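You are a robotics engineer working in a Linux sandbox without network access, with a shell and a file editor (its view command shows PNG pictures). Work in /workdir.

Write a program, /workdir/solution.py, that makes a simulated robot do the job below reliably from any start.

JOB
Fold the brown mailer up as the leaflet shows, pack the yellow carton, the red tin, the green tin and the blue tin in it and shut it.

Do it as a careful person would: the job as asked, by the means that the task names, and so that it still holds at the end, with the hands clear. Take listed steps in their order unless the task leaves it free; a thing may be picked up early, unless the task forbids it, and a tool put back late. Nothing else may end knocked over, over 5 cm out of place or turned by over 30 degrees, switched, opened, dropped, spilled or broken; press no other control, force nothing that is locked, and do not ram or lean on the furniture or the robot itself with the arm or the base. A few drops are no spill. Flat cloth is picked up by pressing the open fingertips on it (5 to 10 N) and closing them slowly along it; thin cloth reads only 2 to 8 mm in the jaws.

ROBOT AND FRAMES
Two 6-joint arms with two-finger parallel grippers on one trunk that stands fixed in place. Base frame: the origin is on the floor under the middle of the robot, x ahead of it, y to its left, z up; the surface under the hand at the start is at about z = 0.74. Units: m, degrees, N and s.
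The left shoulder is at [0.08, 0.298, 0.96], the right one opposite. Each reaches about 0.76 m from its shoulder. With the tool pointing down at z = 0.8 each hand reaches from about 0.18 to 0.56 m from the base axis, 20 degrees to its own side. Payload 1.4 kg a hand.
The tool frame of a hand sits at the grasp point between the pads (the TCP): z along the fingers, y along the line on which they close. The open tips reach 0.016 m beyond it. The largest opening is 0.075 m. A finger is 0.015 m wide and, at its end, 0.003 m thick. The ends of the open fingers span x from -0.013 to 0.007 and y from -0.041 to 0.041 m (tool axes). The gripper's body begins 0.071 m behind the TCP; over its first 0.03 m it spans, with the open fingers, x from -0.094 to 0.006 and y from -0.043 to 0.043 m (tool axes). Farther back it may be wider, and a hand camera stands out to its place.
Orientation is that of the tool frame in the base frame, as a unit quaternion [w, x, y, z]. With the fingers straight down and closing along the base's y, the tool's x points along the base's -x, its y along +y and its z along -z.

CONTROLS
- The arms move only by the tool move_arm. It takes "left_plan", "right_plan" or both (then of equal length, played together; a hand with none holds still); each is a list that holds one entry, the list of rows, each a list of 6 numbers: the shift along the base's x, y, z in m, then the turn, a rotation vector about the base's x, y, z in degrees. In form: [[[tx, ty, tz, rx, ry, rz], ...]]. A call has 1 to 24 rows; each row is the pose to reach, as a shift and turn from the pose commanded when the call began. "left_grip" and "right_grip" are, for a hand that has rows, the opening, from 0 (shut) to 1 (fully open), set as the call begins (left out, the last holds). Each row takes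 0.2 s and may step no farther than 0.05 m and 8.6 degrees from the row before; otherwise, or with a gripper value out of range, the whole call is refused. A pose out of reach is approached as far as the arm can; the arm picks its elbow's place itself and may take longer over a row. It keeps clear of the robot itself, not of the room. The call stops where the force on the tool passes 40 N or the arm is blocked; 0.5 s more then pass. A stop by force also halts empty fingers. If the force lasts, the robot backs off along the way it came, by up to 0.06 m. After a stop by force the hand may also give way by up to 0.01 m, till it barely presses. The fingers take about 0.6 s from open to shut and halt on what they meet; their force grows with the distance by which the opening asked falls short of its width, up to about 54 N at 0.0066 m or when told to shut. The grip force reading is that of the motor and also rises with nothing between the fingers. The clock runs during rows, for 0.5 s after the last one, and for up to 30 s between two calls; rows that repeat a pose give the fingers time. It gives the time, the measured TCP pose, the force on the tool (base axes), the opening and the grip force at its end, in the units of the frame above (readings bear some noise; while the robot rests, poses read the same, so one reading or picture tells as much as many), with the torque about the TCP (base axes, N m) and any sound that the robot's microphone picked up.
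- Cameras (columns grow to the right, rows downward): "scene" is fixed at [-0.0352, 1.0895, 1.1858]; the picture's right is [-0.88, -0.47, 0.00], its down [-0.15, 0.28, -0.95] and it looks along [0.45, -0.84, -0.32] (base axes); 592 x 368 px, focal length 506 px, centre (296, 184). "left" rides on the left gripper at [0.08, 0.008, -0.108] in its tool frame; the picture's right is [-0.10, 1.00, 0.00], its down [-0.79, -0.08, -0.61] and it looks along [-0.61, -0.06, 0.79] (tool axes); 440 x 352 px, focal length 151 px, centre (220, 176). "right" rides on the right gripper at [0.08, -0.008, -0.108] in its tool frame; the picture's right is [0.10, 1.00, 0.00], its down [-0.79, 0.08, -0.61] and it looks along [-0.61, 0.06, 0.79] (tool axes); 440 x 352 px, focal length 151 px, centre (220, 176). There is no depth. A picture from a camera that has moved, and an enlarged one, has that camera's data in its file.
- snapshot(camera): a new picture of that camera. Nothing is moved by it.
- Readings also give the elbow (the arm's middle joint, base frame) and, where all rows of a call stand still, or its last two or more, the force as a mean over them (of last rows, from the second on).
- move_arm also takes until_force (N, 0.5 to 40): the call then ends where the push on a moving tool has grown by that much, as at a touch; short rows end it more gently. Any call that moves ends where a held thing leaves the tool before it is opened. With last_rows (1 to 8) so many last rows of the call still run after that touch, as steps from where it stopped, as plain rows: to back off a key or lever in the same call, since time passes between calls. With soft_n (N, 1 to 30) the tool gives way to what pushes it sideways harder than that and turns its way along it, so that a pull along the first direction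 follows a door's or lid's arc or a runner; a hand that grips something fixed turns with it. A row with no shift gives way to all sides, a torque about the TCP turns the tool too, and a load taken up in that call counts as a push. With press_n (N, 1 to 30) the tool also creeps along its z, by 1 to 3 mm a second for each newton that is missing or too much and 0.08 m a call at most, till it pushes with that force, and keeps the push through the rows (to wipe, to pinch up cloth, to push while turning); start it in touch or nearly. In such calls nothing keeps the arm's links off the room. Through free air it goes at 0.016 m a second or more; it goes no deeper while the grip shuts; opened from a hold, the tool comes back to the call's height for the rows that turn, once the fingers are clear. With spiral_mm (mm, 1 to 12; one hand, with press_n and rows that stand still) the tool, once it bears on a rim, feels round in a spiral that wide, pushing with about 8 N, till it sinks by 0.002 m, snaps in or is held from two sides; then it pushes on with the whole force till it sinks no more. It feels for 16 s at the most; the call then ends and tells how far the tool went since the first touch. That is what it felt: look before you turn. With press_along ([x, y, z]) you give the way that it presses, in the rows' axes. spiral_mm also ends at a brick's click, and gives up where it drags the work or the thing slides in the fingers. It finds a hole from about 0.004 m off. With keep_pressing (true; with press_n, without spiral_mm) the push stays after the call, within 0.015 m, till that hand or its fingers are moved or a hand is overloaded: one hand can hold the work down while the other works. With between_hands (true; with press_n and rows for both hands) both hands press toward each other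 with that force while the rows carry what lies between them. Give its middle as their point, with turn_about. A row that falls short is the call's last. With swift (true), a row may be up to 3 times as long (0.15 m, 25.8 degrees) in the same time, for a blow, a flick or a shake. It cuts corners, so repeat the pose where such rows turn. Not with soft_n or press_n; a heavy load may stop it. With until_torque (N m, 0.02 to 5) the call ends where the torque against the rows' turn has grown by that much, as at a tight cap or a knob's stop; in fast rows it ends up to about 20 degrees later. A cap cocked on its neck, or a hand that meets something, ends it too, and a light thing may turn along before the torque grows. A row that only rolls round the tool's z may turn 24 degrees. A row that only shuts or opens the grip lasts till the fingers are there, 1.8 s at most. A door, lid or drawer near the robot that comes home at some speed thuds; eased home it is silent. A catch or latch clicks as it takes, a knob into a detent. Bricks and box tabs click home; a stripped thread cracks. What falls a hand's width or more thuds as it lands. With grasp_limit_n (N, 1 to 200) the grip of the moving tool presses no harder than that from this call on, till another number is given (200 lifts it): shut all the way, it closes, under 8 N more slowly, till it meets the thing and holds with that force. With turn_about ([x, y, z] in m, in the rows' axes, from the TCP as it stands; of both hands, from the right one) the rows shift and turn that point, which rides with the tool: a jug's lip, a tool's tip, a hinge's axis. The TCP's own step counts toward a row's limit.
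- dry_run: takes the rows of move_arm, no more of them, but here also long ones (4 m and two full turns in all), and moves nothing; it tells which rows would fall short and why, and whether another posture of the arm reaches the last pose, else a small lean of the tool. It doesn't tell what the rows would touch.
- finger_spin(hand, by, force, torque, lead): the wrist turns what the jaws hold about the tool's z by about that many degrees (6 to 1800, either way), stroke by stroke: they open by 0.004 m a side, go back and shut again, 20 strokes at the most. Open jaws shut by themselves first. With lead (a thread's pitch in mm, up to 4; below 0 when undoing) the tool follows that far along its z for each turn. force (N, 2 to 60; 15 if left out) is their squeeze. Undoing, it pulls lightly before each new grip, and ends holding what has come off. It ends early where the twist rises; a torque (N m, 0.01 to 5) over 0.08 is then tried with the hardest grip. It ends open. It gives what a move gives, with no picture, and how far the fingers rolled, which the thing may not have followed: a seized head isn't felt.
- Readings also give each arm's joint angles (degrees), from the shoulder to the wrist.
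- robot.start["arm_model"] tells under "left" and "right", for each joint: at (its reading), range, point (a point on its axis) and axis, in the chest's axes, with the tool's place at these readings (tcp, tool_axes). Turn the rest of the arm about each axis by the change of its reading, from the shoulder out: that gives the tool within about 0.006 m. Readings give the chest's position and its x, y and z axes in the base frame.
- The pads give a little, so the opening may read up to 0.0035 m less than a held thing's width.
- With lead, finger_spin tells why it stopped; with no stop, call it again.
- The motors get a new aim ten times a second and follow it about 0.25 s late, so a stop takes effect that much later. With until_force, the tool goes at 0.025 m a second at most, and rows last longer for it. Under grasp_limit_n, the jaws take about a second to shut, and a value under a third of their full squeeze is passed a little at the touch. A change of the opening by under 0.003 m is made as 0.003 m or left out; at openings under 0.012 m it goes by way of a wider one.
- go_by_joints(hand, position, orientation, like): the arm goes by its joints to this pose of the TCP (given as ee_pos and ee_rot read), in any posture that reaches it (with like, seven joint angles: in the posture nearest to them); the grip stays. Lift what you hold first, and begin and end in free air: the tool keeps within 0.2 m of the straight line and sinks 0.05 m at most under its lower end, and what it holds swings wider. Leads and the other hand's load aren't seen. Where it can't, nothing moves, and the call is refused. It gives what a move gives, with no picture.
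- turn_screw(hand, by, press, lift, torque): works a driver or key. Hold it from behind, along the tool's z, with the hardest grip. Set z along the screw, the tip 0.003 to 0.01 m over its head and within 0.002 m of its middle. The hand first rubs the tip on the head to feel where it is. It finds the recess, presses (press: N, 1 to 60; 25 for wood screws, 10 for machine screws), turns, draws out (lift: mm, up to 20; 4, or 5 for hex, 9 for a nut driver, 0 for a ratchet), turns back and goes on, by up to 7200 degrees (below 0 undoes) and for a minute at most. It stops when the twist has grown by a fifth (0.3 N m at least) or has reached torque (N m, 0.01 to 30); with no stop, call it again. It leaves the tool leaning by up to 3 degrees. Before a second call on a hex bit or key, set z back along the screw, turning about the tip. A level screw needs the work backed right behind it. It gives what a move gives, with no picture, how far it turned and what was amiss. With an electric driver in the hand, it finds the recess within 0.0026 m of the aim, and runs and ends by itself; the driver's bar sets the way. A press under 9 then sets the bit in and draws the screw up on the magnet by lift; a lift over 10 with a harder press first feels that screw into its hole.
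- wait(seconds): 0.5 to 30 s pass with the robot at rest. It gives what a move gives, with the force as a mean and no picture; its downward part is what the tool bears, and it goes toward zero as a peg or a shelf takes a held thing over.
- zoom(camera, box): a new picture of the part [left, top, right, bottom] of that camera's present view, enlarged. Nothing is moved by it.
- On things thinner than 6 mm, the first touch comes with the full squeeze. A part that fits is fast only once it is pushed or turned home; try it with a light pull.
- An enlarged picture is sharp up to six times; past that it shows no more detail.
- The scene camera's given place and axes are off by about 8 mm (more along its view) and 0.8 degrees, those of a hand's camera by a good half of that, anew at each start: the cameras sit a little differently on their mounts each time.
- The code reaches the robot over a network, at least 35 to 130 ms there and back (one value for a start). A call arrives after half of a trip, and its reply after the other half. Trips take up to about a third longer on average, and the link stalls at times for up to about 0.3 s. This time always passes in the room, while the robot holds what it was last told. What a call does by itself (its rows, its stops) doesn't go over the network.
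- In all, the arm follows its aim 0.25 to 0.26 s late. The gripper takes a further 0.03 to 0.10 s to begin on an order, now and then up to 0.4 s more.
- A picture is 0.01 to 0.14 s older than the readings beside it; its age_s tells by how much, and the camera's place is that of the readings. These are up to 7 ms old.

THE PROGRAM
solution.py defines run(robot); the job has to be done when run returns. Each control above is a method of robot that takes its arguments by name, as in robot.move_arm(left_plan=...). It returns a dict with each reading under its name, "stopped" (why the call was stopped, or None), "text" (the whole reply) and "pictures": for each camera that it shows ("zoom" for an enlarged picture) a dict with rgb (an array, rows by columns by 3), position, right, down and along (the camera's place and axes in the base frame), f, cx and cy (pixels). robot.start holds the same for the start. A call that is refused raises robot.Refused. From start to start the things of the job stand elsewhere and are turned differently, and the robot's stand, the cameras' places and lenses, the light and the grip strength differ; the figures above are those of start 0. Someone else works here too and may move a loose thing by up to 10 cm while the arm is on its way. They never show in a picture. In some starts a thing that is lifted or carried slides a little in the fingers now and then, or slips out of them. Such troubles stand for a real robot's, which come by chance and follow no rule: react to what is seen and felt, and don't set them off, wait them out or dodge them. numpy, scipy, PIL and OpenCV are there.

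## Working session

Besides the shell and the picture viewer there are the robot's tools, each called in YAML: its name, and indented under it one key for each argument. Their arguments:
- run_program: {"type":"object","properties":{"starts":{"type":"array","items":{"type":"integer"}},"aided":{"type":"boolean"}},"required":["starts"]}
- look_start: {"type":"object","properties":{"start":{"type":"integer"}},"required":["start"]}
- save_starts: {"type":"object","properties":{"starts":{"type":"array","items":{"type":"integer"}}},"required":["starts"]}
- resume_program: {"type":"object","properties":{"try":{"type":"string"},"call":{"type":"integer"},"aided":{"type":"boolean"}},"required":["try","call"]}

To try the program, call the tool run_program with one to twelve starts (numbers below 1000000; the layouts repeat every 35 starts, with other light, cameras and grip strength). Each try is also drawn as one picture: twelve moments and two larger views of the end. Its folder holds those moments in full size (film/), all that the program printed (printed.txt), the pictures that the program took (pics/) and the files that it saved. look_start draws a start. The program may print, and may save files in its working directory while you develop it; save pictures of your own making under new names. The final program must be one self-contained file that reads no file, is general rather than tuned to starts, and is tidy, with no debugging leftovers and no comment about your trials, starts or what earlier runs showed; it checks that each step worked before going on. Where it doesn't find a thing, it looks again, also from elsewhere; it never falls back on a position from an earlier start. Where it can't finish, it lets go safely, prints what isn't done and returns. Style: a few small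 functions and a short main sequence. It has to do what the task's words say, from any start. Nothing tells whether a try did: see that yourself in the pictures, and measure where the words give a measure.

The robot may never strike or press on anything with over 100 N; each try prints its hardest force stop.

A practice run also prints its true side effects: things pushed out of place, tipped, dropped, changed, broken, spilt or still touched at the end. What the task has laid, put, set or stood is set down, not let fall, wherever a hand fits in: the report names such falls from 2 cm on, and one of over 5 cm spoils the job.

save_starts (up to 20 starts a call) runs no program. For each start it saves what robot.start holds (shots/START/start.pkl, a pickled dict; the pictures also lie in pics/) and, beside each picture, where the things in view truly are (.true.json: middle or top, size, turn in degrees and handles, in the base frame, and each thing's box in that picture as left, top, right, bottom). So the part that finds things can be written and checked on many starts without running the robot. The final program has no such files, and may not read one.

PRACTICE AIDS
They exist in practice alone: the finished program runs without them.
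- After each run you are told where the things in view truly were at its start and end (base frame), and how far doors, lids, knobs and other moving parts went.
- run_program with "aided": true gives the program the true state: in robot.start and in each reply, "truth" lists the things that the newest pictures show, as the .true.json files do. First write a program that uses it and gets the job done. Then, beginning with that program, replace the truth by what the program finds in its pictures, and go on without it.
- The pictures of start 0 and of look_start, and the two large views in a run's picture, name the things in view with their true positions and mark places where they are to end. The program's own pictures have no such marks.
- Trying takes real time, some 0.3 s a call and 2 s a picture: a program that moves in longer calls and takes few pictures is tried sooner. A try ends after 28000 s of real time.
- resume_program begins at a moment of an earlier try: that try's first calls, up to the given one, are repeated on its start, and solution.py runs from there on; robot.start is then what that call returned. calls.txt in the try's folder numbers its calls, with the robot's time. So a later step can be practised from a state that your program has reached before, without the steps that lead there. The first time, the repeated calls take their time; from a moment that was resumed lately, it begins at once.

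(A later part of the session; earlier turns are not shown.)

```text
STOP 1092 stopped in row 2 (left hand): the force on the tool passed its limit at 50 N (th
!!! withdraw left Failed('a hand bumped into something')
!!! NOT DONE roll over the left side 1103
Stopped, as there is no room to raise the right side. Not done: folding the mailer, packin
!!! back_off 1200 Failed('there is no room to raise the right side')
end 1202 real 2014 cpu 291

start 5: the program ran to its end; ended at 2752 s after 1528 calls; force stops 2, the hardest at 40 N; side effects: none; picture: runs/075_start5/film.png
truly, at the start (base frame, m): brown mailer middle [0.333, -0.05, 0.741], turned -90.0 degrees; yellow carton middle [0.304, -0.343, 0.751], turned 176.0 degrees; brown mailer inside top [0.337, -0.05, 0.743], turned -90.0 degrees; red tin middle [0.274, 0.276, 0.75], turned 125.0 degrees; green tin middle [0.427, 0.25, 0.75], turned 134.0 degrees; blue tin middle [0.425, -0.421, 0.75], turned -58.0 degrees; brown mailer left outer wall middle [0.334, 0.086, 0.741], turned to 0.0 degrees (shut 90.0, open 0.0); brown mailer left wall top middle [0.335, 0.122, 0.741], turned to 0.0 degrees (shut 90.0, open 0.0); brown mailer right outer wall middle [0.332, -0.186, 0.741], turned to 0.0 degrees (shut 90.0, open 0.0); brown mailer right wall top middle [0.332, -0.222, 0.741], turned to 0.0 degrees (shut 90.0, open 0.0); brown mailer right back ear middle [0.427, -0.18, 0.741], turned to 0.0 degrees (shut 90.0, open 0.0); brown mailer left inner wall middle [0.335, 0.157, 0.741], turned to 0.0 degrees (shut 90.0, open 0.0); brown mailer right inner wall middle [0.332, -0.257, 0.741], turned to 0.0 degrees (shut 90.0, open 0.0); brown mailer left front ear middle [0.239, 0.079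, 0.741], turned to -0.0 degrees (shut 90.0, open 0.0); brown mailer left back ear middle [0.43, 0.078, 0.741], turned to 0.0 degrees (shut 90.0, open 0.0); brown mailer right front ear middle [0.237, -0.178, 0.741], turned to -0.0 degrees (shut 90.0, open 0.0)
truly, at the end (base frame, m): brown mailer middle [0.399, -0.075, 0.741], turned -98.0 degrees; yellow carton middle [0.319, -0.525, 0.751], turned 178.0 degrees; brown mailer inside top [0.403, -0.076, 0.743], turned -98.0 degrees; red tin middle [0.274, 0.276, 0.75], turned 125.0 degrees; green tin middle [0.389, 0.348, 0.75], turned 139.0 degrees; blue tin middle [0.438, -0.528, 0.75], turned -28.0 degrees; brown mailer right inner wall middle [0.369, -0.279, 0.75], turned to 14.6 degrees (shut 90.0, open 0.0); brown mailer right lid wing middle [0.45, -0.2, 0.87], turned to -0.9 degrees (shut 90.0, open 0.0); brown mailer right wall top middle [0.374, -0.245, 0.742], turned to 0.0 degrees (shut 90.0, open 0.0); brown mailer right front ear middle [0.344, -0.179, 0.774], turned to 67.3 degrees (shut 90.0, open 0.0); brown mailer left inner wall middle [0.43, 0.129, 0.749], turned to 14.9 degrees (shut 90.0, open 0.0); brown mailer right outer wall middle [0.38, -0.21, 0.742], turned to 0.4 degrees (shut 90.0, open 0.0); brown mailer right back ear middle [0.42, -0.182, 0.773], turned to 85.0 degrees (shut 90.0, open 0.0); brown mailer left front ear middle [0.377, 0.041, 0.774], turned to 64.5 degrees (shut 90.0, open 0.0); brown mailer left wall top middle [0.425, 0.095, 0.742], turned to -1.5 degrees (shut 90.0, open 0.0); brown mailer left lid wing middle [0.483, 0.03, 0.87], turned to 0.0 degrees (shut 90.0, open 0.0)
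truly, parts that move: brown mailer left outer wall turns from 90 (shut) to 0 (open) degrees: 0 at the start, -4.7 to 0.5 on the way, 0.2 at the end; brown mailer left wall top turns from 90 (shut) to 0 (open) degrees: 0 at the start, -5.1 to 7.7 on the way, -1.5 at the end; brown mailer right outer wall turns from 90 (shut) to 0 (open) degrees: 0 at the start, -0.3 to 1.4 on the way, 0.4 at the end; brown mailer right wall top turns from 90 (shut) to 0 (open) degrees: 0 at the start, -3.2 to 0.7 on the way, 0 at the end; brown mailer right back ear turns from 90 (shut) to 0 (open) degrees: 0 at the start, -29.3 to 143.1 on the way, 85 at the end; brown mailer left inner wall turns from 90 (shut) to 0 (open) degrees: 0 at the start, -0.1 to 60.1 on the way, 14.9 at the end; brown mailer right inner wall turns from 90 (shut) to 0 (open) degrees: 0 at the start, -0.1 to 43.7 on the way, 14.6 at the end; brown mailer left front ear turns from 90 (shut) to 0 (open) degrees: -0 at the start, -73.6 to 153.7 on the way, 64.5 at the end
!!! NOT DONE raise the left side 1143
!!! NOT DONE raise the left side 1270
!!! NOT DONE raise the left side 1341
!!! NOT DONE raise the left side 1414
!!! NOT DONE raise the left side 1456
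!!! NOT DONE raise the left side 1526
Stopped, as the hands did not manage to raise the left side. Not done: folding the mailer,
!!! back_off 1526 Failed('the hands did not manage to raise the left side')
end 1528 real 2384 cpu 275

start 6: the program ran to its end; ended at 1855 s after 1004 calls; force stops 3, the hardest at 51 N; side effects: none; picture: runs/075_start6/film.png
truly, at the start (base frame, m): brown mailer middle [0.442, -0.016, 0.741], turned -81.0 degrees; yellow carton middle [0.637, -0.343, 0.751], turned -27.0 degrees; brown mailer inside top [0.446, -0.015, 0.743], turned -81.0 degrees; red tin middle [0.516, 0.26, 0.75], turned 91.0 degrees; green tin middle [0.558, 0.176, 0.75], turned -49.0 degrees; blue tin middle [0.351, -0.37, 0.75], turned 139.0 degrees; brown mailer right front ear middle [0.369, -0.158, 0.741], turned to -0.0 degrees (shut 90.0, open 0.0); brown mailer left front ear middle [0.327, 0.096, 0.741], turned to -0.0 degrees (shut 90.0, open 0.0); brown mailer front wall middle [0.347, -0.032, 0.741], turned to 0.0 degrees (shut 90.0, open 0.0); brown mailer right outer wall middle [0.464, -0.15, 0.741], turned to 0.0 degrees (shut 90.0, open 0.0); brown mailer right wall top middle [0.47, -0.186, 0.741], turned to 0.0 degrees (shut 90.0, open 0.0); brown mailer left outer wall middle [0.42, 0.118, 0.741], turned to 0.0 degrees (shut 90.0, open 0.0); brown mailer right inner wall middle [0.475, -0.22, 0.741], turned to 0.0 degrees (shut 90.0, open 0.0); brown mailer left wall top middle [0.414, 0.154, 0.741], turned to 0.0 degrees (shut 90.0, open 0.0); brown mailer left inner wall middle [0.408, 0.188, 0.741], turned to 0.0 degrees (shut 90.0, open 0.0); brown mailer right back ear middle [0.557, -0.128, 0.741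], turned to 0.0 degrees (shut 90.0, open 0.0)
truly, at the end (base frame, m): brown mailer middle [0.394, -0.111, 0.741], turned -85.0 degrees; yellow carton middle [0.389, -0.515, 0.751], turned -89.0 degrees; brown mailer inside top [0.398, -0.111, 0.743], turned -85.0 degrees; red tin middle [0.516, 0.26, 0.75], turned 91.0 degrees; green tin middle [0.379, 0.359, 0.75], turned 17.0 degrees; blue tin middle [0.351, -0.636, 0.75], turned 143.0 degrees; brown mailer right inner wall middle [0.412, -0.317, 0.75], turned to 15.2 degrees (shut 90.0, open 0.0); brown mailer right front ear middle [0.367, -0.222, 0.773], turned to 73.9 degrees (shut 90.0, open 0.0); brown mailer right lid wing middle [0.476, -0.22, 0.87], turned to 18.1 degrees (shut 90.0, open 0.0); brown mailer right wall top middle [0.409, -0.283, 0.742], turned to 0.4 degrees (shut 90.0, open 0.0); brown mailer right outer wall middle [0.406, -0.247, 0.742], turned to 0.0 degrees (shut 90.0, open 0.0); brown mailer left inner wall middle [0.379, 0.059, 0.82], turned to 2.4 degrees (shut 90.0, open 0.0); brown mailer right back ear middle [0.442, -0.21, 0.776], turned to 85.7 degrees (shut 90.0, open 0.0); brown mailer left wall top middle [0.381, 0.037, 0.792], turned to 1.1 degrees (shut 90.0, open 0.0); brown mailer front wall middle [0.331, -0.117, 0.774], turned to 90.3 degrees (shut 90.0, open 0.0); brown mailer tuck flap middle [0.484, -0.104, 0.959], turned to -0.3 degrees (shut 90.0, open 0.0)
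truly, parts that move: brown mailer right front ear turns from 90 (shut) to 0 (open) degrees: -0 at the start, -23.7 to 141.8 on the way, 73.9 at the end; brown mailer left front ear turns from 90 (shut) to 0 (open) degrees: -0 at the start, -44.7 to 143.8 on the way, 87.2 at the end; brown mailer front wall turns from 90 (shut) to 0 (open) degrees: 0 at the start, 0 to 150.9 on the way, 90.3 at the end; brown mailer right outer wall turns from 90 (shut) to 0 (open) degrees: 0 at the start, -0.2 to 1 on the way, 0 at the end; brown mailer right wall top turns from 90 (shut) to 0 (open) degrees: 0 at the start, -1.5 to 11 on the way, 0.4 at the end; brown mailer left outer wall turns from 90 (shut) to 0 (open) degrees: 0 at the start, -0.2 to 91.1 on the way, 47.9 at the end; brown mailer right inner wall turns from 90 (shut) to 0 (open) degrees: 0 at the start, -0.3 to 44.5 on the way, 15.2 at the end; brown mailer left wall top turns from 90 (shut) to 0 (open) degrees: 0 at the start, -3.3 to 14 on the way, 1.1 at the end
!!! back_off 953 Failed('the mailer is not where it was')
!!! withdraw left Failed('the mailer is not where it was')
!!! withdraw right Failed('the mailer is not where it was')
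!!! back_off 967 Failed('the mailer is not where it was')
!!! withdraw left Failed('the mailer is not where it was')
!!! withdraw right Failed('the mailer is not where it was')
Stopped, as there is no room to roll over the left side. Not done: folding the mailer, pac
!!! back_off 1002 Failed('there is no room to roll over the left side')
end 1004 real 1798 cpu 238

start 7: the program ran to its end; ended at 910 s after 553 calls; force stops 0; side effects: none; picture: runs/075_start7/film.png
truly, at the start (base frame, m): brown mailer middle [0.283, -0.076, 0.741], turned -122.0 degrees; yellow carton middle [0.206, -0.376, 0.751], turned 113.0 degrees; brown mailer inside top [0.287, -0.078, 0.743], turned -122.0 degrees; red tin middle [0.274, 0.206, 0.75], turned -175.0 degrees; green tin middle [0.417, 0.22, 0.75], turned -131.0 degrees; blue tin middle [0.289, -0.523, 0.75], turned 92.0 degrees; brown mailer left front ear middle [0.27, 0.084, 0.741], turned to -0.0 degrees (shut 90.0, open 0.0); brown mailer left outer wall middle [0.355, 0.04, 0.741], turned to 0.0 degrees (shut 90.0, open 0.0); brown mailer front wall middle [0.202, -0.025, 0.741], turned to 0.0 degrees (shut 90.0, open 0.0); brown mailer left wall top middle [0.374, 0.07, 0.741], turned to 0.0 degrees (shut 90.0, open 0.0); brown mailer right back ear middle [0.296, -0.235, 0.741], turned to 0.0 degrees (shut 90.0, open 0.0); brown mailer left inner wall middle [0.393, 0.1, 0.741], turned to 0.0 degrees (shut 90.0, open 0.0); brown mailer left back ear middle [0.432, -0.017, 0.741], turned to 0.0 degrees (shut 90.0, open 0.0); brown mailer right lid wing middle [0.385, -0.276, 0.741], turned to 0.0 degrees (shut 90.0, open 0.0); brown mailer back wall middle [0.365, -0.127, 0.741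], turned to -0.0 degrees (shut 90.0, open 0.0); brown mailer right outer wall middle [0.212, -0.191, 0.741], turned to 0.0 degrees (shut 90.0, open 0.0)
truly, at the end (base frame, m): brown mailer middle [0.384, -0.175, 0.741], turned -145.0 degrees; yellow carton middle [0.369, -0.602, 0.751], turned 44.0 degrees; brown mailer inside top [0.386, -0.178, 0.743], turned -145.0 degrees; red tin middle [0.274, 0.206, 0.75], turned -175.0 degrees; green tin middle [0.417, 0.22, 0.75], turned -131.0 degrees; blue tin middle [0.289, -0.523, 0.75], turned 92.0 degrees; brown mailer right lid wing middle [0.327, -0.292, 0.87], turned to 25.9 degrees (shut 90.0, open 0.0); brown mailer tuck flap middle [0.429, -0.239, 0.96], turned to 0.2 degrees (shut 90.0, open 0.0); brown mailer right back ear middle [0.321, -0.308, 0.772], turned to -12.1 degrees (shut 90.0, open 0.0); brown mailer lid middle [0.426, -0.235, 0.869], turned to 1.2 degrees (shut 90.0, open 0.0); brown mailer right inner wall middle [0.215, -0.295, 0.742], turned to -0.1 degrees (shut 90.0, open 0.0); brown mailer right wall top middle [0.244, -0.274, 0.742], turned to 0.2 degrees (shut 90.0, open 0.0); brown mailer right outer wall middle [0.273, -0.254, 0.742], turned to 0.0 degrees (shut 90.0, open 0.0); brown mailer right front ear middle [0.236, -0.183, 0.772], turned to -28.5 degrees (shut 90.0, open 0.0); brown mailer back wall middle [0.422, -0.23, 0.774], turned to 85.3 degrees (shut 90.0, open 0.0); brown mailer front wall middle [0.347, -0.122, 0.774], turned to 88.6 degrees (shut 90.0, open 0.0)
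truly, parts that move: brown mailer left front ear turns from 90 (shut) to 0 (open) degrees: -0 at the start, -52.9 to 0.2 on the way, -28.5 at the end; brown mailer left outer wall turns from 90 (shut) to 0 (open) degrees: 0 at the start, 0 to 0.2 on the way, 0.1 at the end; brown mailer front wall turns from 90 (shut) to 0 (open) degrees: 0 at the start, 0 to 153.2 on the way, 88.6 at the end; brown mailer left wall top turns from 90 (shut) to 0 (open) degrees: 0 at the start, -0.4 to 0.8 on the way, -0.4 at the end; brown mailer right back ear turns from 90 (shut) to 0 (open) degrees: 0 at the start, -25.9 to 0.2 on the way, -12.1 at the end; brown mailer left inner wall turns from 90 (shut) to 0 (open) degrees: 0 at the start, -0.1 to 0.5 on the way, 0.3 at the end; brown mailer left back ear turns from 90 (shut) to 0 (open) degrees: 0 at the start, -25.9 to 0.2 on the way, -12.1 at the end; brown mailer right lid wing turns from 90 (shut) to 0 (open) degrees: 0 at the start, 0 to 57.2 on the way, 25.9 at the end
!!! withdraw right Failed('the right hand finds no free way')
!!! NOT DONE straighten the right wing 503
!!! withdraw right Failed('the right hand finds no free way')
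!!! NOT DONE straighten the right wing 527
!!! withdraw right Failed('the right hand finds no free way')
!!! NOT DONE straighten the right wing 551
Stopped, as the hands did not manage to straighten the right wing. Not done: folding the m
!!! back_off 551 Failed('the hands did not manage to straighten the right wing')
end 553 real 646 cpu 49

start 8: the program ran to its end; ended at 1099 s after 613 calls; force stops 4, the hardest at 174 N; side effects: none; picture: runs/075_start8/film.png
truly, at the start (base frame, m): brown mailer middle [0.336, 0.009, 0.741], turned -105.0 degrees; yellow carton middle [0.21, -0.316, 0.751], turned -15.0 degrees; brown mailer inside top [0.339, 0.008, 0.743], turned -105.0 degrees; red tin middle [0.228, 0.318, 0.75], turned -8.0 degrees; green tin middle [0.395, 0.379, 0.75], turned 19.0 degrees; blue tin middle [0.453, -0.342, 0.75], turned 34.0 degrees; brown mailer right outer wall middle [0.299, -0.122, 0.741], turned to 0.0 degrees (shut 90.0, open 0.0); brown mailer right wall top middle [0.29, -0.156, 0.741], turned to 0.0 degrees (shut 90.0, open 0.0); brown mailer right back ear middle [0.393, -0.14, 0.741], turned to 0.0 degrees (shut 90.0, open 0.0); brown mailer left front ear middle [0.278, 0.159, 0.741], turned to -0.0 degrees (shut 90.0, open 0.0); brown mailer left outer wall middle [0.372, 0.14, 0.741], turned to 0.0 degrees (shut 90.0, open 0.0); brown mailer right inner wall middle [0.28, -0.19, 0.741], turned to 0.0 degrees (shut 90.0, open 0.0); brown mailer left wall top middle [0.381, 0.175, 0.741], turned to 0.0 degrees (shut 90.0, open 0.0); brown mailer right front ear middle [0.21, -0.089, 0.741], turned to -0.0 degrees (shut 90.0, open 0.0); brown mailer front wall middle [0.243, 0.035, 0.741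], turned to 0.0 degrees (shut 90.0, open 0.0); brown mailer left inner wall middle [0.391, 0.209, 0.741], turned to 0.0 degrees (shut 90.0, open 0.0)
truly, at the end (base frame, m): brown mailer middle [0.401, -0.103, 0.741], turned -91.0 degrees; yellow carton middle [0.364, -0.51, 0.751], turned -88.0 degrees; brown mailer inside top [0.405, -0.103, 0.743], turned -91.0 degrees; red tin middle [0.228, 0.318, 0.75], turned -8.0 degrees; green tin middle [0.395, 0.379, 0.75], turned 19.0 degrees; blue tin middle [0.481, -0.507, 0.75], turned 27.0 degrees; brown mailer right front ear middle [0.321, -0.227, 0.772], turned to -28.9 degrees (shut 90.0, open 0.0); brown mailer right inner wall middle [0.399, -0.309, 0.752], turned to 17.7 degrees (shut 90.0, open 0.0); brown mailer right wall top middle [0.399, -0.275, 0.742], turned to 1.1 degrees (shut 90.0, open 0.0); brown mailer right lid wing middle [0.507, -0.221, 0.863], turned to -1.5 degrees (shut 90.0, open 0.0); brown mailer right outer wall middle [0.4, -0.239, 0.742], turned to 0.0 degrees (shut 90.0, open 0.0); brown mailer right back ear middle [0.481, -0.232, 0.769], turned to -14.4 degrees (shut 90.0, open 0.0); brown mailer left inner wall middle [0.404, 0.102, 0.752], turned to 17.9 degrees (shut 90.0, open 0.0); brown mailer front wall middle [0.336, -0.103, 0.774], turned to 87.5 degrees (shut 90.0, open 0.0); brown mailer left wall top middle [0.403, 0.069, 0.742], turned to 0.6 degrees (shut 90.0, open 0.0); leaflet middle [0.593, 0.434, 0.873], turned -93.0 degrees
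truly, parts that move: brown mailer right outer wall turns from 90 (shut) to 0 (open) degrees: 0 at the start, -0.2 to 0.7 on the way, 0 at the end; brown mailer right wall top turns from 90 (shut) to 0 (open) degrees: 0 at the start, -0.2 to 11.9 on the way, 1.1 at the end; brown mailer right back ear turns from 90 (shut) to 0 (open) degrees: 0 at the start, -30.1 to 0.2 on the way, -14.4 at the end; brown mailer left front ear turns from 90 (shut) to 0 (open) degrees: -0 at the start, -53.6 to 141 on the way, 83.6 at the end; brown mailer left outer wall turns from 90 (shut) to 0 (open) degrees: 0 at the start, -0.2 to 0.9 on the way, 0 at the end; brown mailer right inner wall turns from 90 (shut) to 0 (open) degrees: 0 at the start, 0 to 42.7 on the way, 17.7 at the end; brown mailer left wall top turns from 90 (shut) to 0 (open) degrees: 0 at the start, -0.6 to 11.4 on the way, 0.6 at the end; brown mailer right front ear turns from 90 (shut) to 0 (open) degrees: -0 at the start, -29.2 to -0 on the way, -28.9 at the end
!!! NOT DONE pry up the front 263
STOP 605 stopped in row 24 (right hand): the force on the tool passed its limit at 174 N (
!!! withdraw right Failed('a hand bumped into something')
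STOP 609 stopped in row 2 (right hand): the force on the tool passed its limit at 45 N (th
!!! back_off 609 Failed('a hand bumped into something')
STOP 611 stopped in row 2 (right hand): the force on the tool passed its limit at 40 N (th
Stopped, as a hand bumped into something. Not done: folding the mailer, packing it, shutti
!!! back_off 611 Failed('a hand bumped into something')
end 613 real 1258 cpu 172

start 9: the program ran to its end; ended at 2664 s after 1632 calls; force stops 3, the hardest at 45 N; side effects: none; picture: runs/075_start9/film.png
truly, at the start (base frame, m): brown mailer middle [0.366, 0.075, 0.741], turned -89.0 degrees; yellow carton middle [0.323, -0.299, 0.751], turned 96.0 degrees; brown mailer inside top [0.37, 0.075, 0.743], turned -89.0 degrees; red tin middle [0.3, 0.374, 0.75], turned -49.0 degrees; green tin middle [0.384, 0.387, 0.75], turned -121.0 degrees; blue tin middle [0.511, -0.189, 0.75], turned -62.0 degrees; brown mailer right front ear middle [0.273, -0.055, 0.741], turned to -0.0 degrees (shut 90.0, open 0.0); brown mailer right outer wall middle [0.368, -0.061, 0.741], turned to 0.0 degrees (shut 90.0, open 0.0); brown mailer left outer wall middle [0.364, 0.211, 0.741], turned to 0.0 degrees (shut 90.0, open 0.0); brown mailer right wall top middle [0.369, -0.097, 0.741], turned to 0.0 degrees (shut 90.0, open 0.0); brown mailer front wall middle [0.27, 0.074, 0.741], turned to 0.0 degrees (shut 90.0, open 0.0); brown mailer left wall top middle [0.364, 0.247, 0.741], turned to 0.0 degrees (shut 90.0, open 0.0); brown mailer left front ear middle [0.269, 0.202, 0.741], turned to -0.0 degrees (shut 90.0, open 0.0); brown mailer left inner wall middle [0.363, 0.282, 0.741], turned to 0.0 degrees (shut 90.0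, open 0.0); brown mailer right inner wall middle [0.369, -0.132, 0.741], turned to 0.0 degrees (shut 90.0, open 0.0); brown mailer left back ear middle [0.46, 0.205, 0.741], turned to 0.0 degrees (shut 90.0, open 0.0)
truly, at the end (base frame, m): brown mailer middle [0.397, -0.027, 0.741], turned -96.0 degrees; yellow carton middle [0.342, -0.515, 0.751], turned 1.0 degrees; red tin middle [0.3, 0.374, 0.75], turned -49.0 degrees; green tin middle [0.384, 0.387, 0.75], turned -121.0 degrees; blue tin middle [0.462, -0.513, 0.75], turned -62.0 degrees; brown mailer right inner wall middle [0.375, -0.232, 0.75], turned to 15.4 degrees (shut 90.0, open 0.0); brown mailer left wall top middle [0.412, 0.117, 0.795], turned to 38.4 degrees (shut 90.0, open 0.0); brown mailer left inner wall middle [0.409, 0.088, 0.811], turned to 68.6 degrees (shut 90.0, open 0.0); brown mailer right wall top middle [0.379, -0.198, 0.742], turned to 0.4 degrees (shut 90.0, open 0.0); brown mailer left front ear middle [0.371, 0.079, 0.774], turned to 84.8 degrees (shut 90.0, open 0.0); brown mailer right lid wing middle [0.475, -0.152, 0.867], turned to 5.0 degrees (shut 90.0, open 0.0); brown mailer right front ear middle [0.347, -0.132, 0.774], turned to 69.8 degrees (shut 90.0, open 0.0); brown mailer left outer wall middle [0.41, 0.097, 0.767], turned to 50.2 degrees (shut 90.0, open 0.0); brown mailer right outer wall middle [0.383, -0.162, 0.742], turned to 0.0 degrees (shut 90.0, open 0.0); brown mailer left lid wing middle [0.476, 0.06, 0.873], turned to 84.2 degrees (shut 90.0, open 0.0); brown mailer right back ear middle [0.428, -0.134, 0.778], turned to 83.4 degrees (shut 90.0, open 0.0)
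truly, parts that move: brown mailer right front ear turns from 90 (shut) to 0 (open) degrees: -0 at the start, -27.6 to 138.5 on the way, 69.8 at the end; brown mailer right outer wall turns from 90 (shut) to 0 (open) degrees: 0 at the start, -0.2 to 1.2 on the way, 0 at the end; brown mailer left outer wall turns from 90 (shut) to 0 (open) degrees: 0 at the start, -0.2 to 91 on the way, 50.2 at the end; brown mailer right wall top turns from 90 (shut) to 0 (open) degrees: 0 at the start, -1.5 to 7.6 on the way, 0.4 at the end; brown mailer front wall turns from 90 (shut) to 0 (open) degrees: 0 at the start, 0 to 152.7 on the way, 86.4 at the end; brown mailer left wall top turns from 90 (shut) to 0 (open) degrees: 0 at the start, -4.7 to 68.8 on the way, 38.4 at the end; brown mailer left front ear turns from 90 (shut) to 0 (open) degrees: -0 at the start, -51 to 143.3 on the way, 84.8 at the end; brown mailer left inner wall turns from 90 (shut) to 0 (open) degrees: 0 at the start, -7 to 116.9 on the way, 68.6 at the end
!!! NOT DONE roll over the left side 994
!!! back_off 1002 Failed('the mailer is not where it was')
!!! withdraw right Failed('the mailer is not where it was')
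!!! NOT DONE roll over the left side 1218
!!! NOT DONE roll over the left side 1503
!!! back_off 1615 Failed('the mailer is not as it should be')
Stopped, as the mailer is not as it should be. Not done: folding the mailer, packing it, s
!!! back_off 1630 Failed('the mailer is not as it should be')
end 1632 real 2353 cpu 275

start 10: the program ran to its end; ended at 2472 s after 1495 calls; force stops 1, the hardest at 40 N; side effects: none; picture: runs/075_start10/film.png
truly, at the start (base frame, m): brown mailer middle [0.449, 0.02, 0.741], turned -98.0 degrees; yellow carton middle [0.553, -0.351, 0.751], turned -172.0 degrees; brown mailer inside top [0.453, 0.02, 0.743], turned -98.0 degrees; red tin middle [0.322, 0.293, 0.75], turned 35.0 degrees; green tin middle [0.507, 0.404, 0.75], turned -163.0 degrees; blue tin middle [0.302, -0.232, 0.75], turned 132.0 degrees; brown mailer right front ear middle [0.337, -0.094, 0.741], turned to -0.0 degrees (shut 90.0, open 0.0); brown mailer left front ear middle [0.372, 0.161, 0.741], turned to -0.0 degrees (shut 90.0, open 0.0); brown mailer front wall middle [0.353, 0.034, 0.741], turned to 0.0 degrees (shut 90.0, open 0.0); brown mailer right wall top middle [0.425, -0.15, 0.741], turned to 0.0 degrees (shut 90.0, open 0.0); brown mailer right outer wall middle [0.43, -0.115, 0.741], turned to 0.0 degrees (shut 90.0, open 0.0); brown mailer right inner wall middle [0.42, -0.185, 0.741], turned to 0.0 degrees (shut 90.0, open 0.0); brown mailer left outer wall middle [0.468, 0.155, 0.741], turned to 0.0 degrees (shut 90.0, open 0.0); brown mailer left wall top middle [0.472, 0.19, 0.741], turned to 0.0 degrees (shut 90.0, open 0.0); brown mailer left inner wall middle [0.477, 0.225, 0.741], turned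 to 0.0 degrees (shut 90.0, open 0.0); brown mailer right back ear middle [0.525, -0.12, 0.741], turned to 0.0 degrees (shut 90.0, open 0.0)
truly, at the end (base frame, m): brown mailer middle [0.403, -0.078, 0.741], turned -96.0 degrees; yellow carton middle [0.381, -0.521, 0.751], turned -180.0 degrees; brown mailer inside top [0.407, -0.078, 0.743], turned -96.0 degrees; red tin middle [0.322, 0.293, 0.75], turned 35.0 degrees; green tin middle [0.507, 0.404, 0.75], turned -163.0 degrees; blue tin middle [0.303, -0.6, 0.75], turned 130.0 degrees; brown mailer right inner wall middle [0.381, -0.282, 0.751], turned to 16.4 degrees (shut 90.0, open 0.0); brown mailer right lid wing middle [0.463, -0.201, 0.87], turned to -1.9 degrees (shut 90.0, open 0.0); brown mailer right wall top middle [0.385, -0.249, 0.742], turned to 0.3 degrees (shut 90.0, open 0.0); brown mailer right front ear middle [0.354, -0.185, 0.772], turned to 66.4 degrees (shut 90.0, open 0.0); brown mailer right outer wall middle [0.389, -0.213, 0.742], turned to 0.4 degrees (shut 90.0, open 0.0); brown mailer right back ear middle [0.428, -0.183, 0.774], turned to 85.0 degrees (shut 90.0, open 0.0); brown mailer left wall top middle [0.418, 0.067, 0.794], turned to 35.0 degrees (shut 90.0, open 0.0); brown mailer left inner wall middle [0.415, 0.038, 0.809], turned to 74.3 degrees (shut 90.0, open 0.0); brown mailer left lid wing middle [0.482, 0.031, 0.87], turned to 11.0 degrees (shut 90.0, open 0.0); brown mailer left front ear middle [0.379, 0.026, 0.772], turned to 87.8 degrees (shut 90.0, open 0.0)
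truly, parts that move: brown mailer right front ear turns from 90 (shut) to 0 (open) degrees: -0 at the start, -27.5 to 139.1 on the way, 66.4 at the end; brown mailer left front ear turns from 90 (shut) to 0 (open) degrees: -0 at the start, -50.7 to 141.6 on the way, 87.8 at the end; brown mailer front wall turns from 90 (shut) to 0 (open) degrees: 0 at the start, 0 to 152.6 on the way, 91 at the end; brown mailer right wall top turns from 90 (shut) to 0 (open) degrees: 0 at the start, -3.5 to 12.3 on the way, 0.3 at the end; brown mailer right outer wall turns from 90 (shut) to 0 (open) degrees: 0 at the start, -0.3 to 0.8 on the way, 0.4 at the end; brown mailer right inner wall turns from 90 (shut) to 0 (open) degrees: 0 at the start, 0 to 47.8 on the way, 16.4 at the end; brown mailer left outer wall turns from 90 (shut) to 0 (open) degrees: 0 at the start, -0.2 to 93 on the way, 49.4 at the end; brown mailer left wall top turns from 90 (shut) to 0 (open) degrees: 0 at the start, -0.4 to 63.3 on the way, 35 at the end
!!! NOT DONE roll over the left side 993
!!! NOT DONE roll over the left side 1074
!!! NOT DONE roll over the left side 1123
!!! NOT DONE roll over the left side 1202
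!!! NOT DONE roll over the left side 1244
!!! NOT DONE roll over the left side 1493
Stopped, as the hands did not manage to roll over the left side. Not done: folding the mai
!!! back_off 1493 Failed('the hands did not manage to roll over the left side')
end 1495 real 2207 cpu 254

start 14: the program ran to its end; ended at 1840 s after 1012 calls; force stops 1, the hardest at 40 N; side effects: none; picture: runs/075_start14/film.png
truly, at the start (base frame, m): brown mailer middle [0.372, 0.043, 0.741], turned -92.0 degrees; yellow carton middle [0.529, -0.175, 0.751], turned -54.0 degrees; brown mailer inside top [0.376, 0.043, 0.743], turned -92.0 degrees; red tin middle [0.313, 0.359, 0.75], turned 120.0 degrees; green tin middle [0.526, 0.245, 0.75], turned -123.0 degrees; blue tin middle [0.27, -0.25, 0.75], turned -76.0 degrees; brown mailer right front ear middle [0.272, -0.082, 0.741], turned to -0.0 degrees (shut 90.0, open 0.0); brown mailer right outer wall middle [0.367, -0.093, 0.741], turned to 0.0 degrees (shut 90.0, open 0.0); brown mailer front wall middle [0.276, 0.047, 0.741], turned to 0.0 degrees (shut 90.0, open 0.0); brown mailer right wall top middle [0.365, -0.129, 0.741], turned to 0.0 degrees (shut 90.0, open 0.0); brown mailer right inner wall middle [0.364, -0.164, 0.741], turned to 0.0 degrees (shut 90.0, open 0.0); brown mailer left front ear middle [0.282, 0.175, 0.741], turned to -0.0 degrees (shut 90.0, open 0.0); brown mailer left outer wall middle [0.378, 0.179, 0.741], turned to 0.0 degrees (shut 90.0, open 0.0); brown mailer left wall top middle [0.379, 0.215, 0.741], turned to 0.0 degrees (shut 90.0, open 0.0); brown mailer right back ear middle [0.462, -0.089, 0.741], turned to 0.0 degrees (shut 90.0, open 0.0); brown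 mailer left inner wall middle [0.381, 0.25, 0.741], turned to 0.0 degrees (shut 90.0, open 0.0)
truly, at the end (base frame, m): brown mailer middle [0.389, -0.087, 0.741], turned -78.0 degrees; yellow carton middle [0.467, -0.517, 0.751], turned -135.0 degrees; brown mailer inside top [0.393, -0.086, 0.743], turned -78.0 degrees; red tin middle [0.313, 0.359, 0.75], turned 120.0 degrees; green tin middle [0.422, 0.358, 0.75], turned -169.0 degrees; blue tin middle [0.347, -0.517, 0.75], turned -140.0 degrees; brown mailer right inner wall middle [0.433, -0.287, 0.753], turned to 19.7 degrees (shut 90.0, open 0.0); brown mailer right front ear middle [0.377, -0.203, 0.772], turned to 67.0 degrees (shut 90.0, open 0.0); brown mailer left inner wall middle [0.346, 0.107, 0.767], turned to 41.2 degrees (shut 90.0, open 0.0); brown mailer right lid wing middle [0.495, -0.182, 0.869], turned to 10.1 degrees (shut 90.0, open 0.0); brown mailer right outer wall middle [0.418, -0.22, 0.742], turned to 0.1 degrees (shut 90.0, open 0.0); brown mailer left lid wing middle [0.433, 0.033, 0.871], turned to 51.2 degrees (shut 90.0, open 0.0); brown mailer left wall top middle [0.352, 0.081, 0.745], turned to 0.1 degrees (shut 90.0, open 0.0); brown mailer right back ear middle [0.452, -0.178, 0.777], turned to 85.7 degrees (shut 90.0, open 0.0); brown mailer front wall middle [0.327, -0.1, 0.774], turned to 91.6 degrees (shut 90.0, open 0.0); brown mailer left outer wall middle [0.36, 0.046, 0.743], turned to 2.7 degrees (shut 90.0, open 0.0)
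truly, parts that move: brown mailer right front ear turns from 90 (shut) to 0 (open) degrees: -0 at the start, -28.9 to 140 on the way, 67 at the end; brown mailer right outer wall turns from 90 (shut) to 0 (open) degrees: 0 at the start, -0.2 to 1.1 on the way, 0.1 at the end; brown mailer front wall turns from 90 (shut) to 0 (open) degrees: 0 at the start, 0 to 153.2 on the way, 91.6 at the end; brown mailer right wall top turns from 90 (shut) to 0 (open) degrees: 0 at the start, -0.2 to 11.9 on the way, 0.6 at the end; brown mailer right inner wall turns from 90 (shut) to 0 (open) degrees: 0 at the start, -0.1 to 47.8 on the way, 19.7 at the end; brown mailer left front ear turns from 90 (shut) to 0 (open) degrees: -0 at the start, -53 to 140.4 on the way, 82.9 at the end; brown mailer left outer wall turns from 90 (shut) to 0 (open) degrees: 0 at the start, -0.2 to 13.4 on the way, 2.7 at the end; brown mailer left wall top turns from 90 (shut) to 0 (open) degrees: 0 at the start, -1.4 to 15 on the way, 0.1 at the end
!!! NOT DONE pry up the front 277
!!! NOT DONE raise the left side 779
!!! NOT DONE raise the left side 819
!!! NOT DONE raise the left side 860
!!! NOT DONE raise the left side 900
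!!! NOT DONE raise the left side 1010
Stopped, as there is no room to raise the left side. Not done: folding the mailer, packing
!!! back_off 1010 Failed('there is no room to raise the left side')
end 1012 real 1833 cpu 252
```

```bash
cd /workdir; grep -l VARIANT runs/075_*/notes.txt; grep -v -E "rehearsal" runs/075_start8/notes.txt | cut -c1-220 | tail -32; awk '$1>=596' runs/075_start8/trace.txt | cut -c1-200
```

```text
runs/075_start10/notes.txt
runs/075_start7/notes.txt
   [362] inspect<do [ 395.  -102.   -38.9] err [-10.  -10.   -1.9] n752 s0.001 back=47 lid=1(1) RW=23(26)
== 362 fold up the back wall right 11/6  (real 415, waited 339)
   [367] approach<take [ 394.3 -101.1  -38.9] err [-10.7  -9.1  -1.9] n361 s0.001 
   [398] inspect<do [388.3 -94.6 -41.2] err [-10.7  -9.6  -1.2] n745 s0.002 back=88 LBE=-15(-15) RBE=-14(-15) RW=21(21)
== 398 straighten the right wing right 12/7  (real 468, waited 388)
   [403] approach<take [388.7 -94.4 -41. ] err [-10.3  -9.4  -1. ] n279 s0.003 
   [433] inspect<do [388.2 -94.8 -40.8] err [-10.8  -9.8  -1.8] n775 s0.001 RW=-0(-2)
== 433 bring [ 390. -110.    1.]  (real 1027, waited 427)
   [441] approach<drag [387.5 -94.5 -40.8] err [-11.5  -9.5  -1.8] n336 s0.002 
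   [465] inspect<bring [ 391.  -111.7   -1.6] err [-12.   -9.7  -1.6] n716 s0.002 
== 465 pry up the left inner right 7  (real 1076, waited 465)
   [471] approach<pry_up [ 391.  -110.5   -1.6] err [-12.   -8.5  -1.6] n422 s0.003 
   [494] inspect<do [ 390.8 -110.3   -1.6] err [-11.2  -8.3  -1.6] n666 s0.002 LI=18(18)
== 494 pry up the right inner right 7  (real 1107, waited 492)
   [499] approach<pry_up [ 390.9 -110.    -1.5] err [-11.1  -8.   -1.5] n441 s0.006 
   [521] inspect<do [ 390.7 -113.2   -1.5] err [-11.3 -10.2  -1.5] n668 s0.002 RI=18(18)
== 521 turn in the left back ear left 5/5  (real 1140, waited 518)
   [526] approach<take [ 390.6 -112.5   -1.6] err [-11.4  -9.5  -1.6] n383 s0.002 
   [557] inspect<do [ 390.3 -112.2   -2. ] err [-11.7  -8.2  -1. ] n684 s0.002 back=71 LBE=81(82) LW=0(-5)
== 557 turn in the left front ear left 9/8  (real 1190, waited 562)
   [563] approach<take [ 390.1 -111.1   -2.1] err [-11.9  -7.1  -1.1] n452 s0.002 
   [593] inspect<do [ 390.4 -112.9   -2. ] err [-10.6  -8.9  -1. ] n679 s0.002 front=85 LFE=84(84) LW=0(-5) RW=2(-2)
== 593 turn in the right back ear right 4/8  (real 1235, waited 603)
   [598] approach<take [ 389.9 -113.2   -2. ] err [-11.1  -9.2  -1. ] n369 s0.001 LW=0(-5)
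   STOP 605 stopped in row 24 (right hand): the force on the tool passed its limit at 174 N (the readings are from after the stop); the comman travel<approach<sweep
   !!! withdraw right Failed('a hand bumped into something')
   STOP 609 stopped in row 2 (right hand): the force on the tool passed its limit at 45 N (the readings are from after the stop); the commande travel<look_at<inspect
   !!! back_off 609 Failed('a hand bumped into something')
   STOP 611 stopped in row 2 (right hand): the force on the tool passed its limit at 40 N (the readings are from after the stop); the commande travel<look_at<inspect
Stopped, as a hand bumped into something. Not done: folding the mailer, packing it, shutting it.
   !!! back_off 611 Failed('a hand bumped into something')
== end 613 real 1258 waited 624 cpu 172
599 l n4 tip[-0.3 -0.2 15.9] miss[-0.3 -0.2  1.8] F[-2.   1.9  1.4] gap 74.6 lead[0. 0. 0. 0. 0. 0.] approach<take<do
600 l n2 tip[-0.5  0.4 13.6] miss[-0.5  0.5 -0.5] F[ 4.5 -2.6  0.9] gap 74.6 lead[-0.   0.3 -0.2  0.   0.1 -0.1] settle<approach<take
601 l n4 tip[-0.7  1.6  5.4] miss[-0.6  1.5  0.4] F[-2.1  3.3  4.9] gap 74.6 lead[-0.   0.3 -0.2  0.   0.1 -0.1] press_down<take<do
602 l n2 tip[-0.7  2.4  4.4] miss[-0.6  2.3 -1.6] F[ 3.4 -2.8  8.9] gap 74.5 lead[-0.   0.3 -0.2  0.   0.1 -0.1] press_down<take<do
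603 l n2 tip[-0.8  3.1  2.4] miss[-0.7  2.9 -1.9] F[ 1.9  0.1 17.3] gap 74.5 lead[-0.   0.3 -0.2  0.   0.1 -0.1] press_down<take<do
604 l n2 tip[-0.7  5.3  0.5] miss[-0.6  5.  -3.8] F[-2.5  3.3 23.6] gap 74.3 lead[-0.   0.3 -0.2  0.   0.1 -0.1] press_down<take<do
606 l n2 tip[-0.3  7.6 -1.7] miss[-0.1  7.2 -5.9] F[-1.2 -0.1 27.1] gap 74.1 lead[-0.   0.3 -0.2  0.   0.1 -0.1] travel<approach<sweep
606 r n24 tip[ 167.2 -177.3   33.9] miss[-0.   1.9  1.5] F[-1.   1.4 -2.9] gap 0.0 lead[0. 0. 0. 0. 0. 0.] travel<approach<sweep
607 r n5 tip[ 152.4 -215.8   62.7] miss[ 7.4 -0.9  5.1] F[-2.2  1.1  3. ] gap 0.0 lead[0. 0. 0. 0. 0. 0.] let_go<withdraw<do
608 l n7 tip[ 5.4 39.8 65.5] miss[-2.5  2.8 -6.7] F[-0.4  0.1 -2.6] gap 74.6 lead[0. 0. 0. 0. 0. 0.] let_go<leave<do
609 l n13 tip[ 6.7 40.3 68.6] miss[0. 0. 0.] F[ 1.  -0.1  0.4] gap 74.6 lead[0. 0. 0. 0. 0. 0.] travel<look_at<inspect
610 l n13 tip[-28.9 138.  255.2] miss[-2.5  0.1 -2.6] F[ 3.6 -2.5  0.6] gap 74.6 lead[0. 0. 0. 0. 0. 0.] travel<look_at<inspect
611 r n15 tip[ 173.7 -220.3   64. ] miss[0. 0. 0.] F[ 7.1 -4.4 -3. ] gap 0.0 lead[0. 0. 0. 0. 0. 0.] travel<look_at<inspect
612 l n9 tip[-131.8  416.7  222. ] miss[ 2.  -1.3 -2. ] F[-0.9 -0.5  0.3] gap 74.6 lead[0. 0. 0. 0. 0. 0.] travel<park<let_be
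613 r n23 tip[-108.8 -279.2  225.3] miss[1.  0.7 1.3] F[ 3.5 -1.2  2.4] gap 0.0 lead[0. 0. 0. 0. 0. 0.] travel<park<let_be
```

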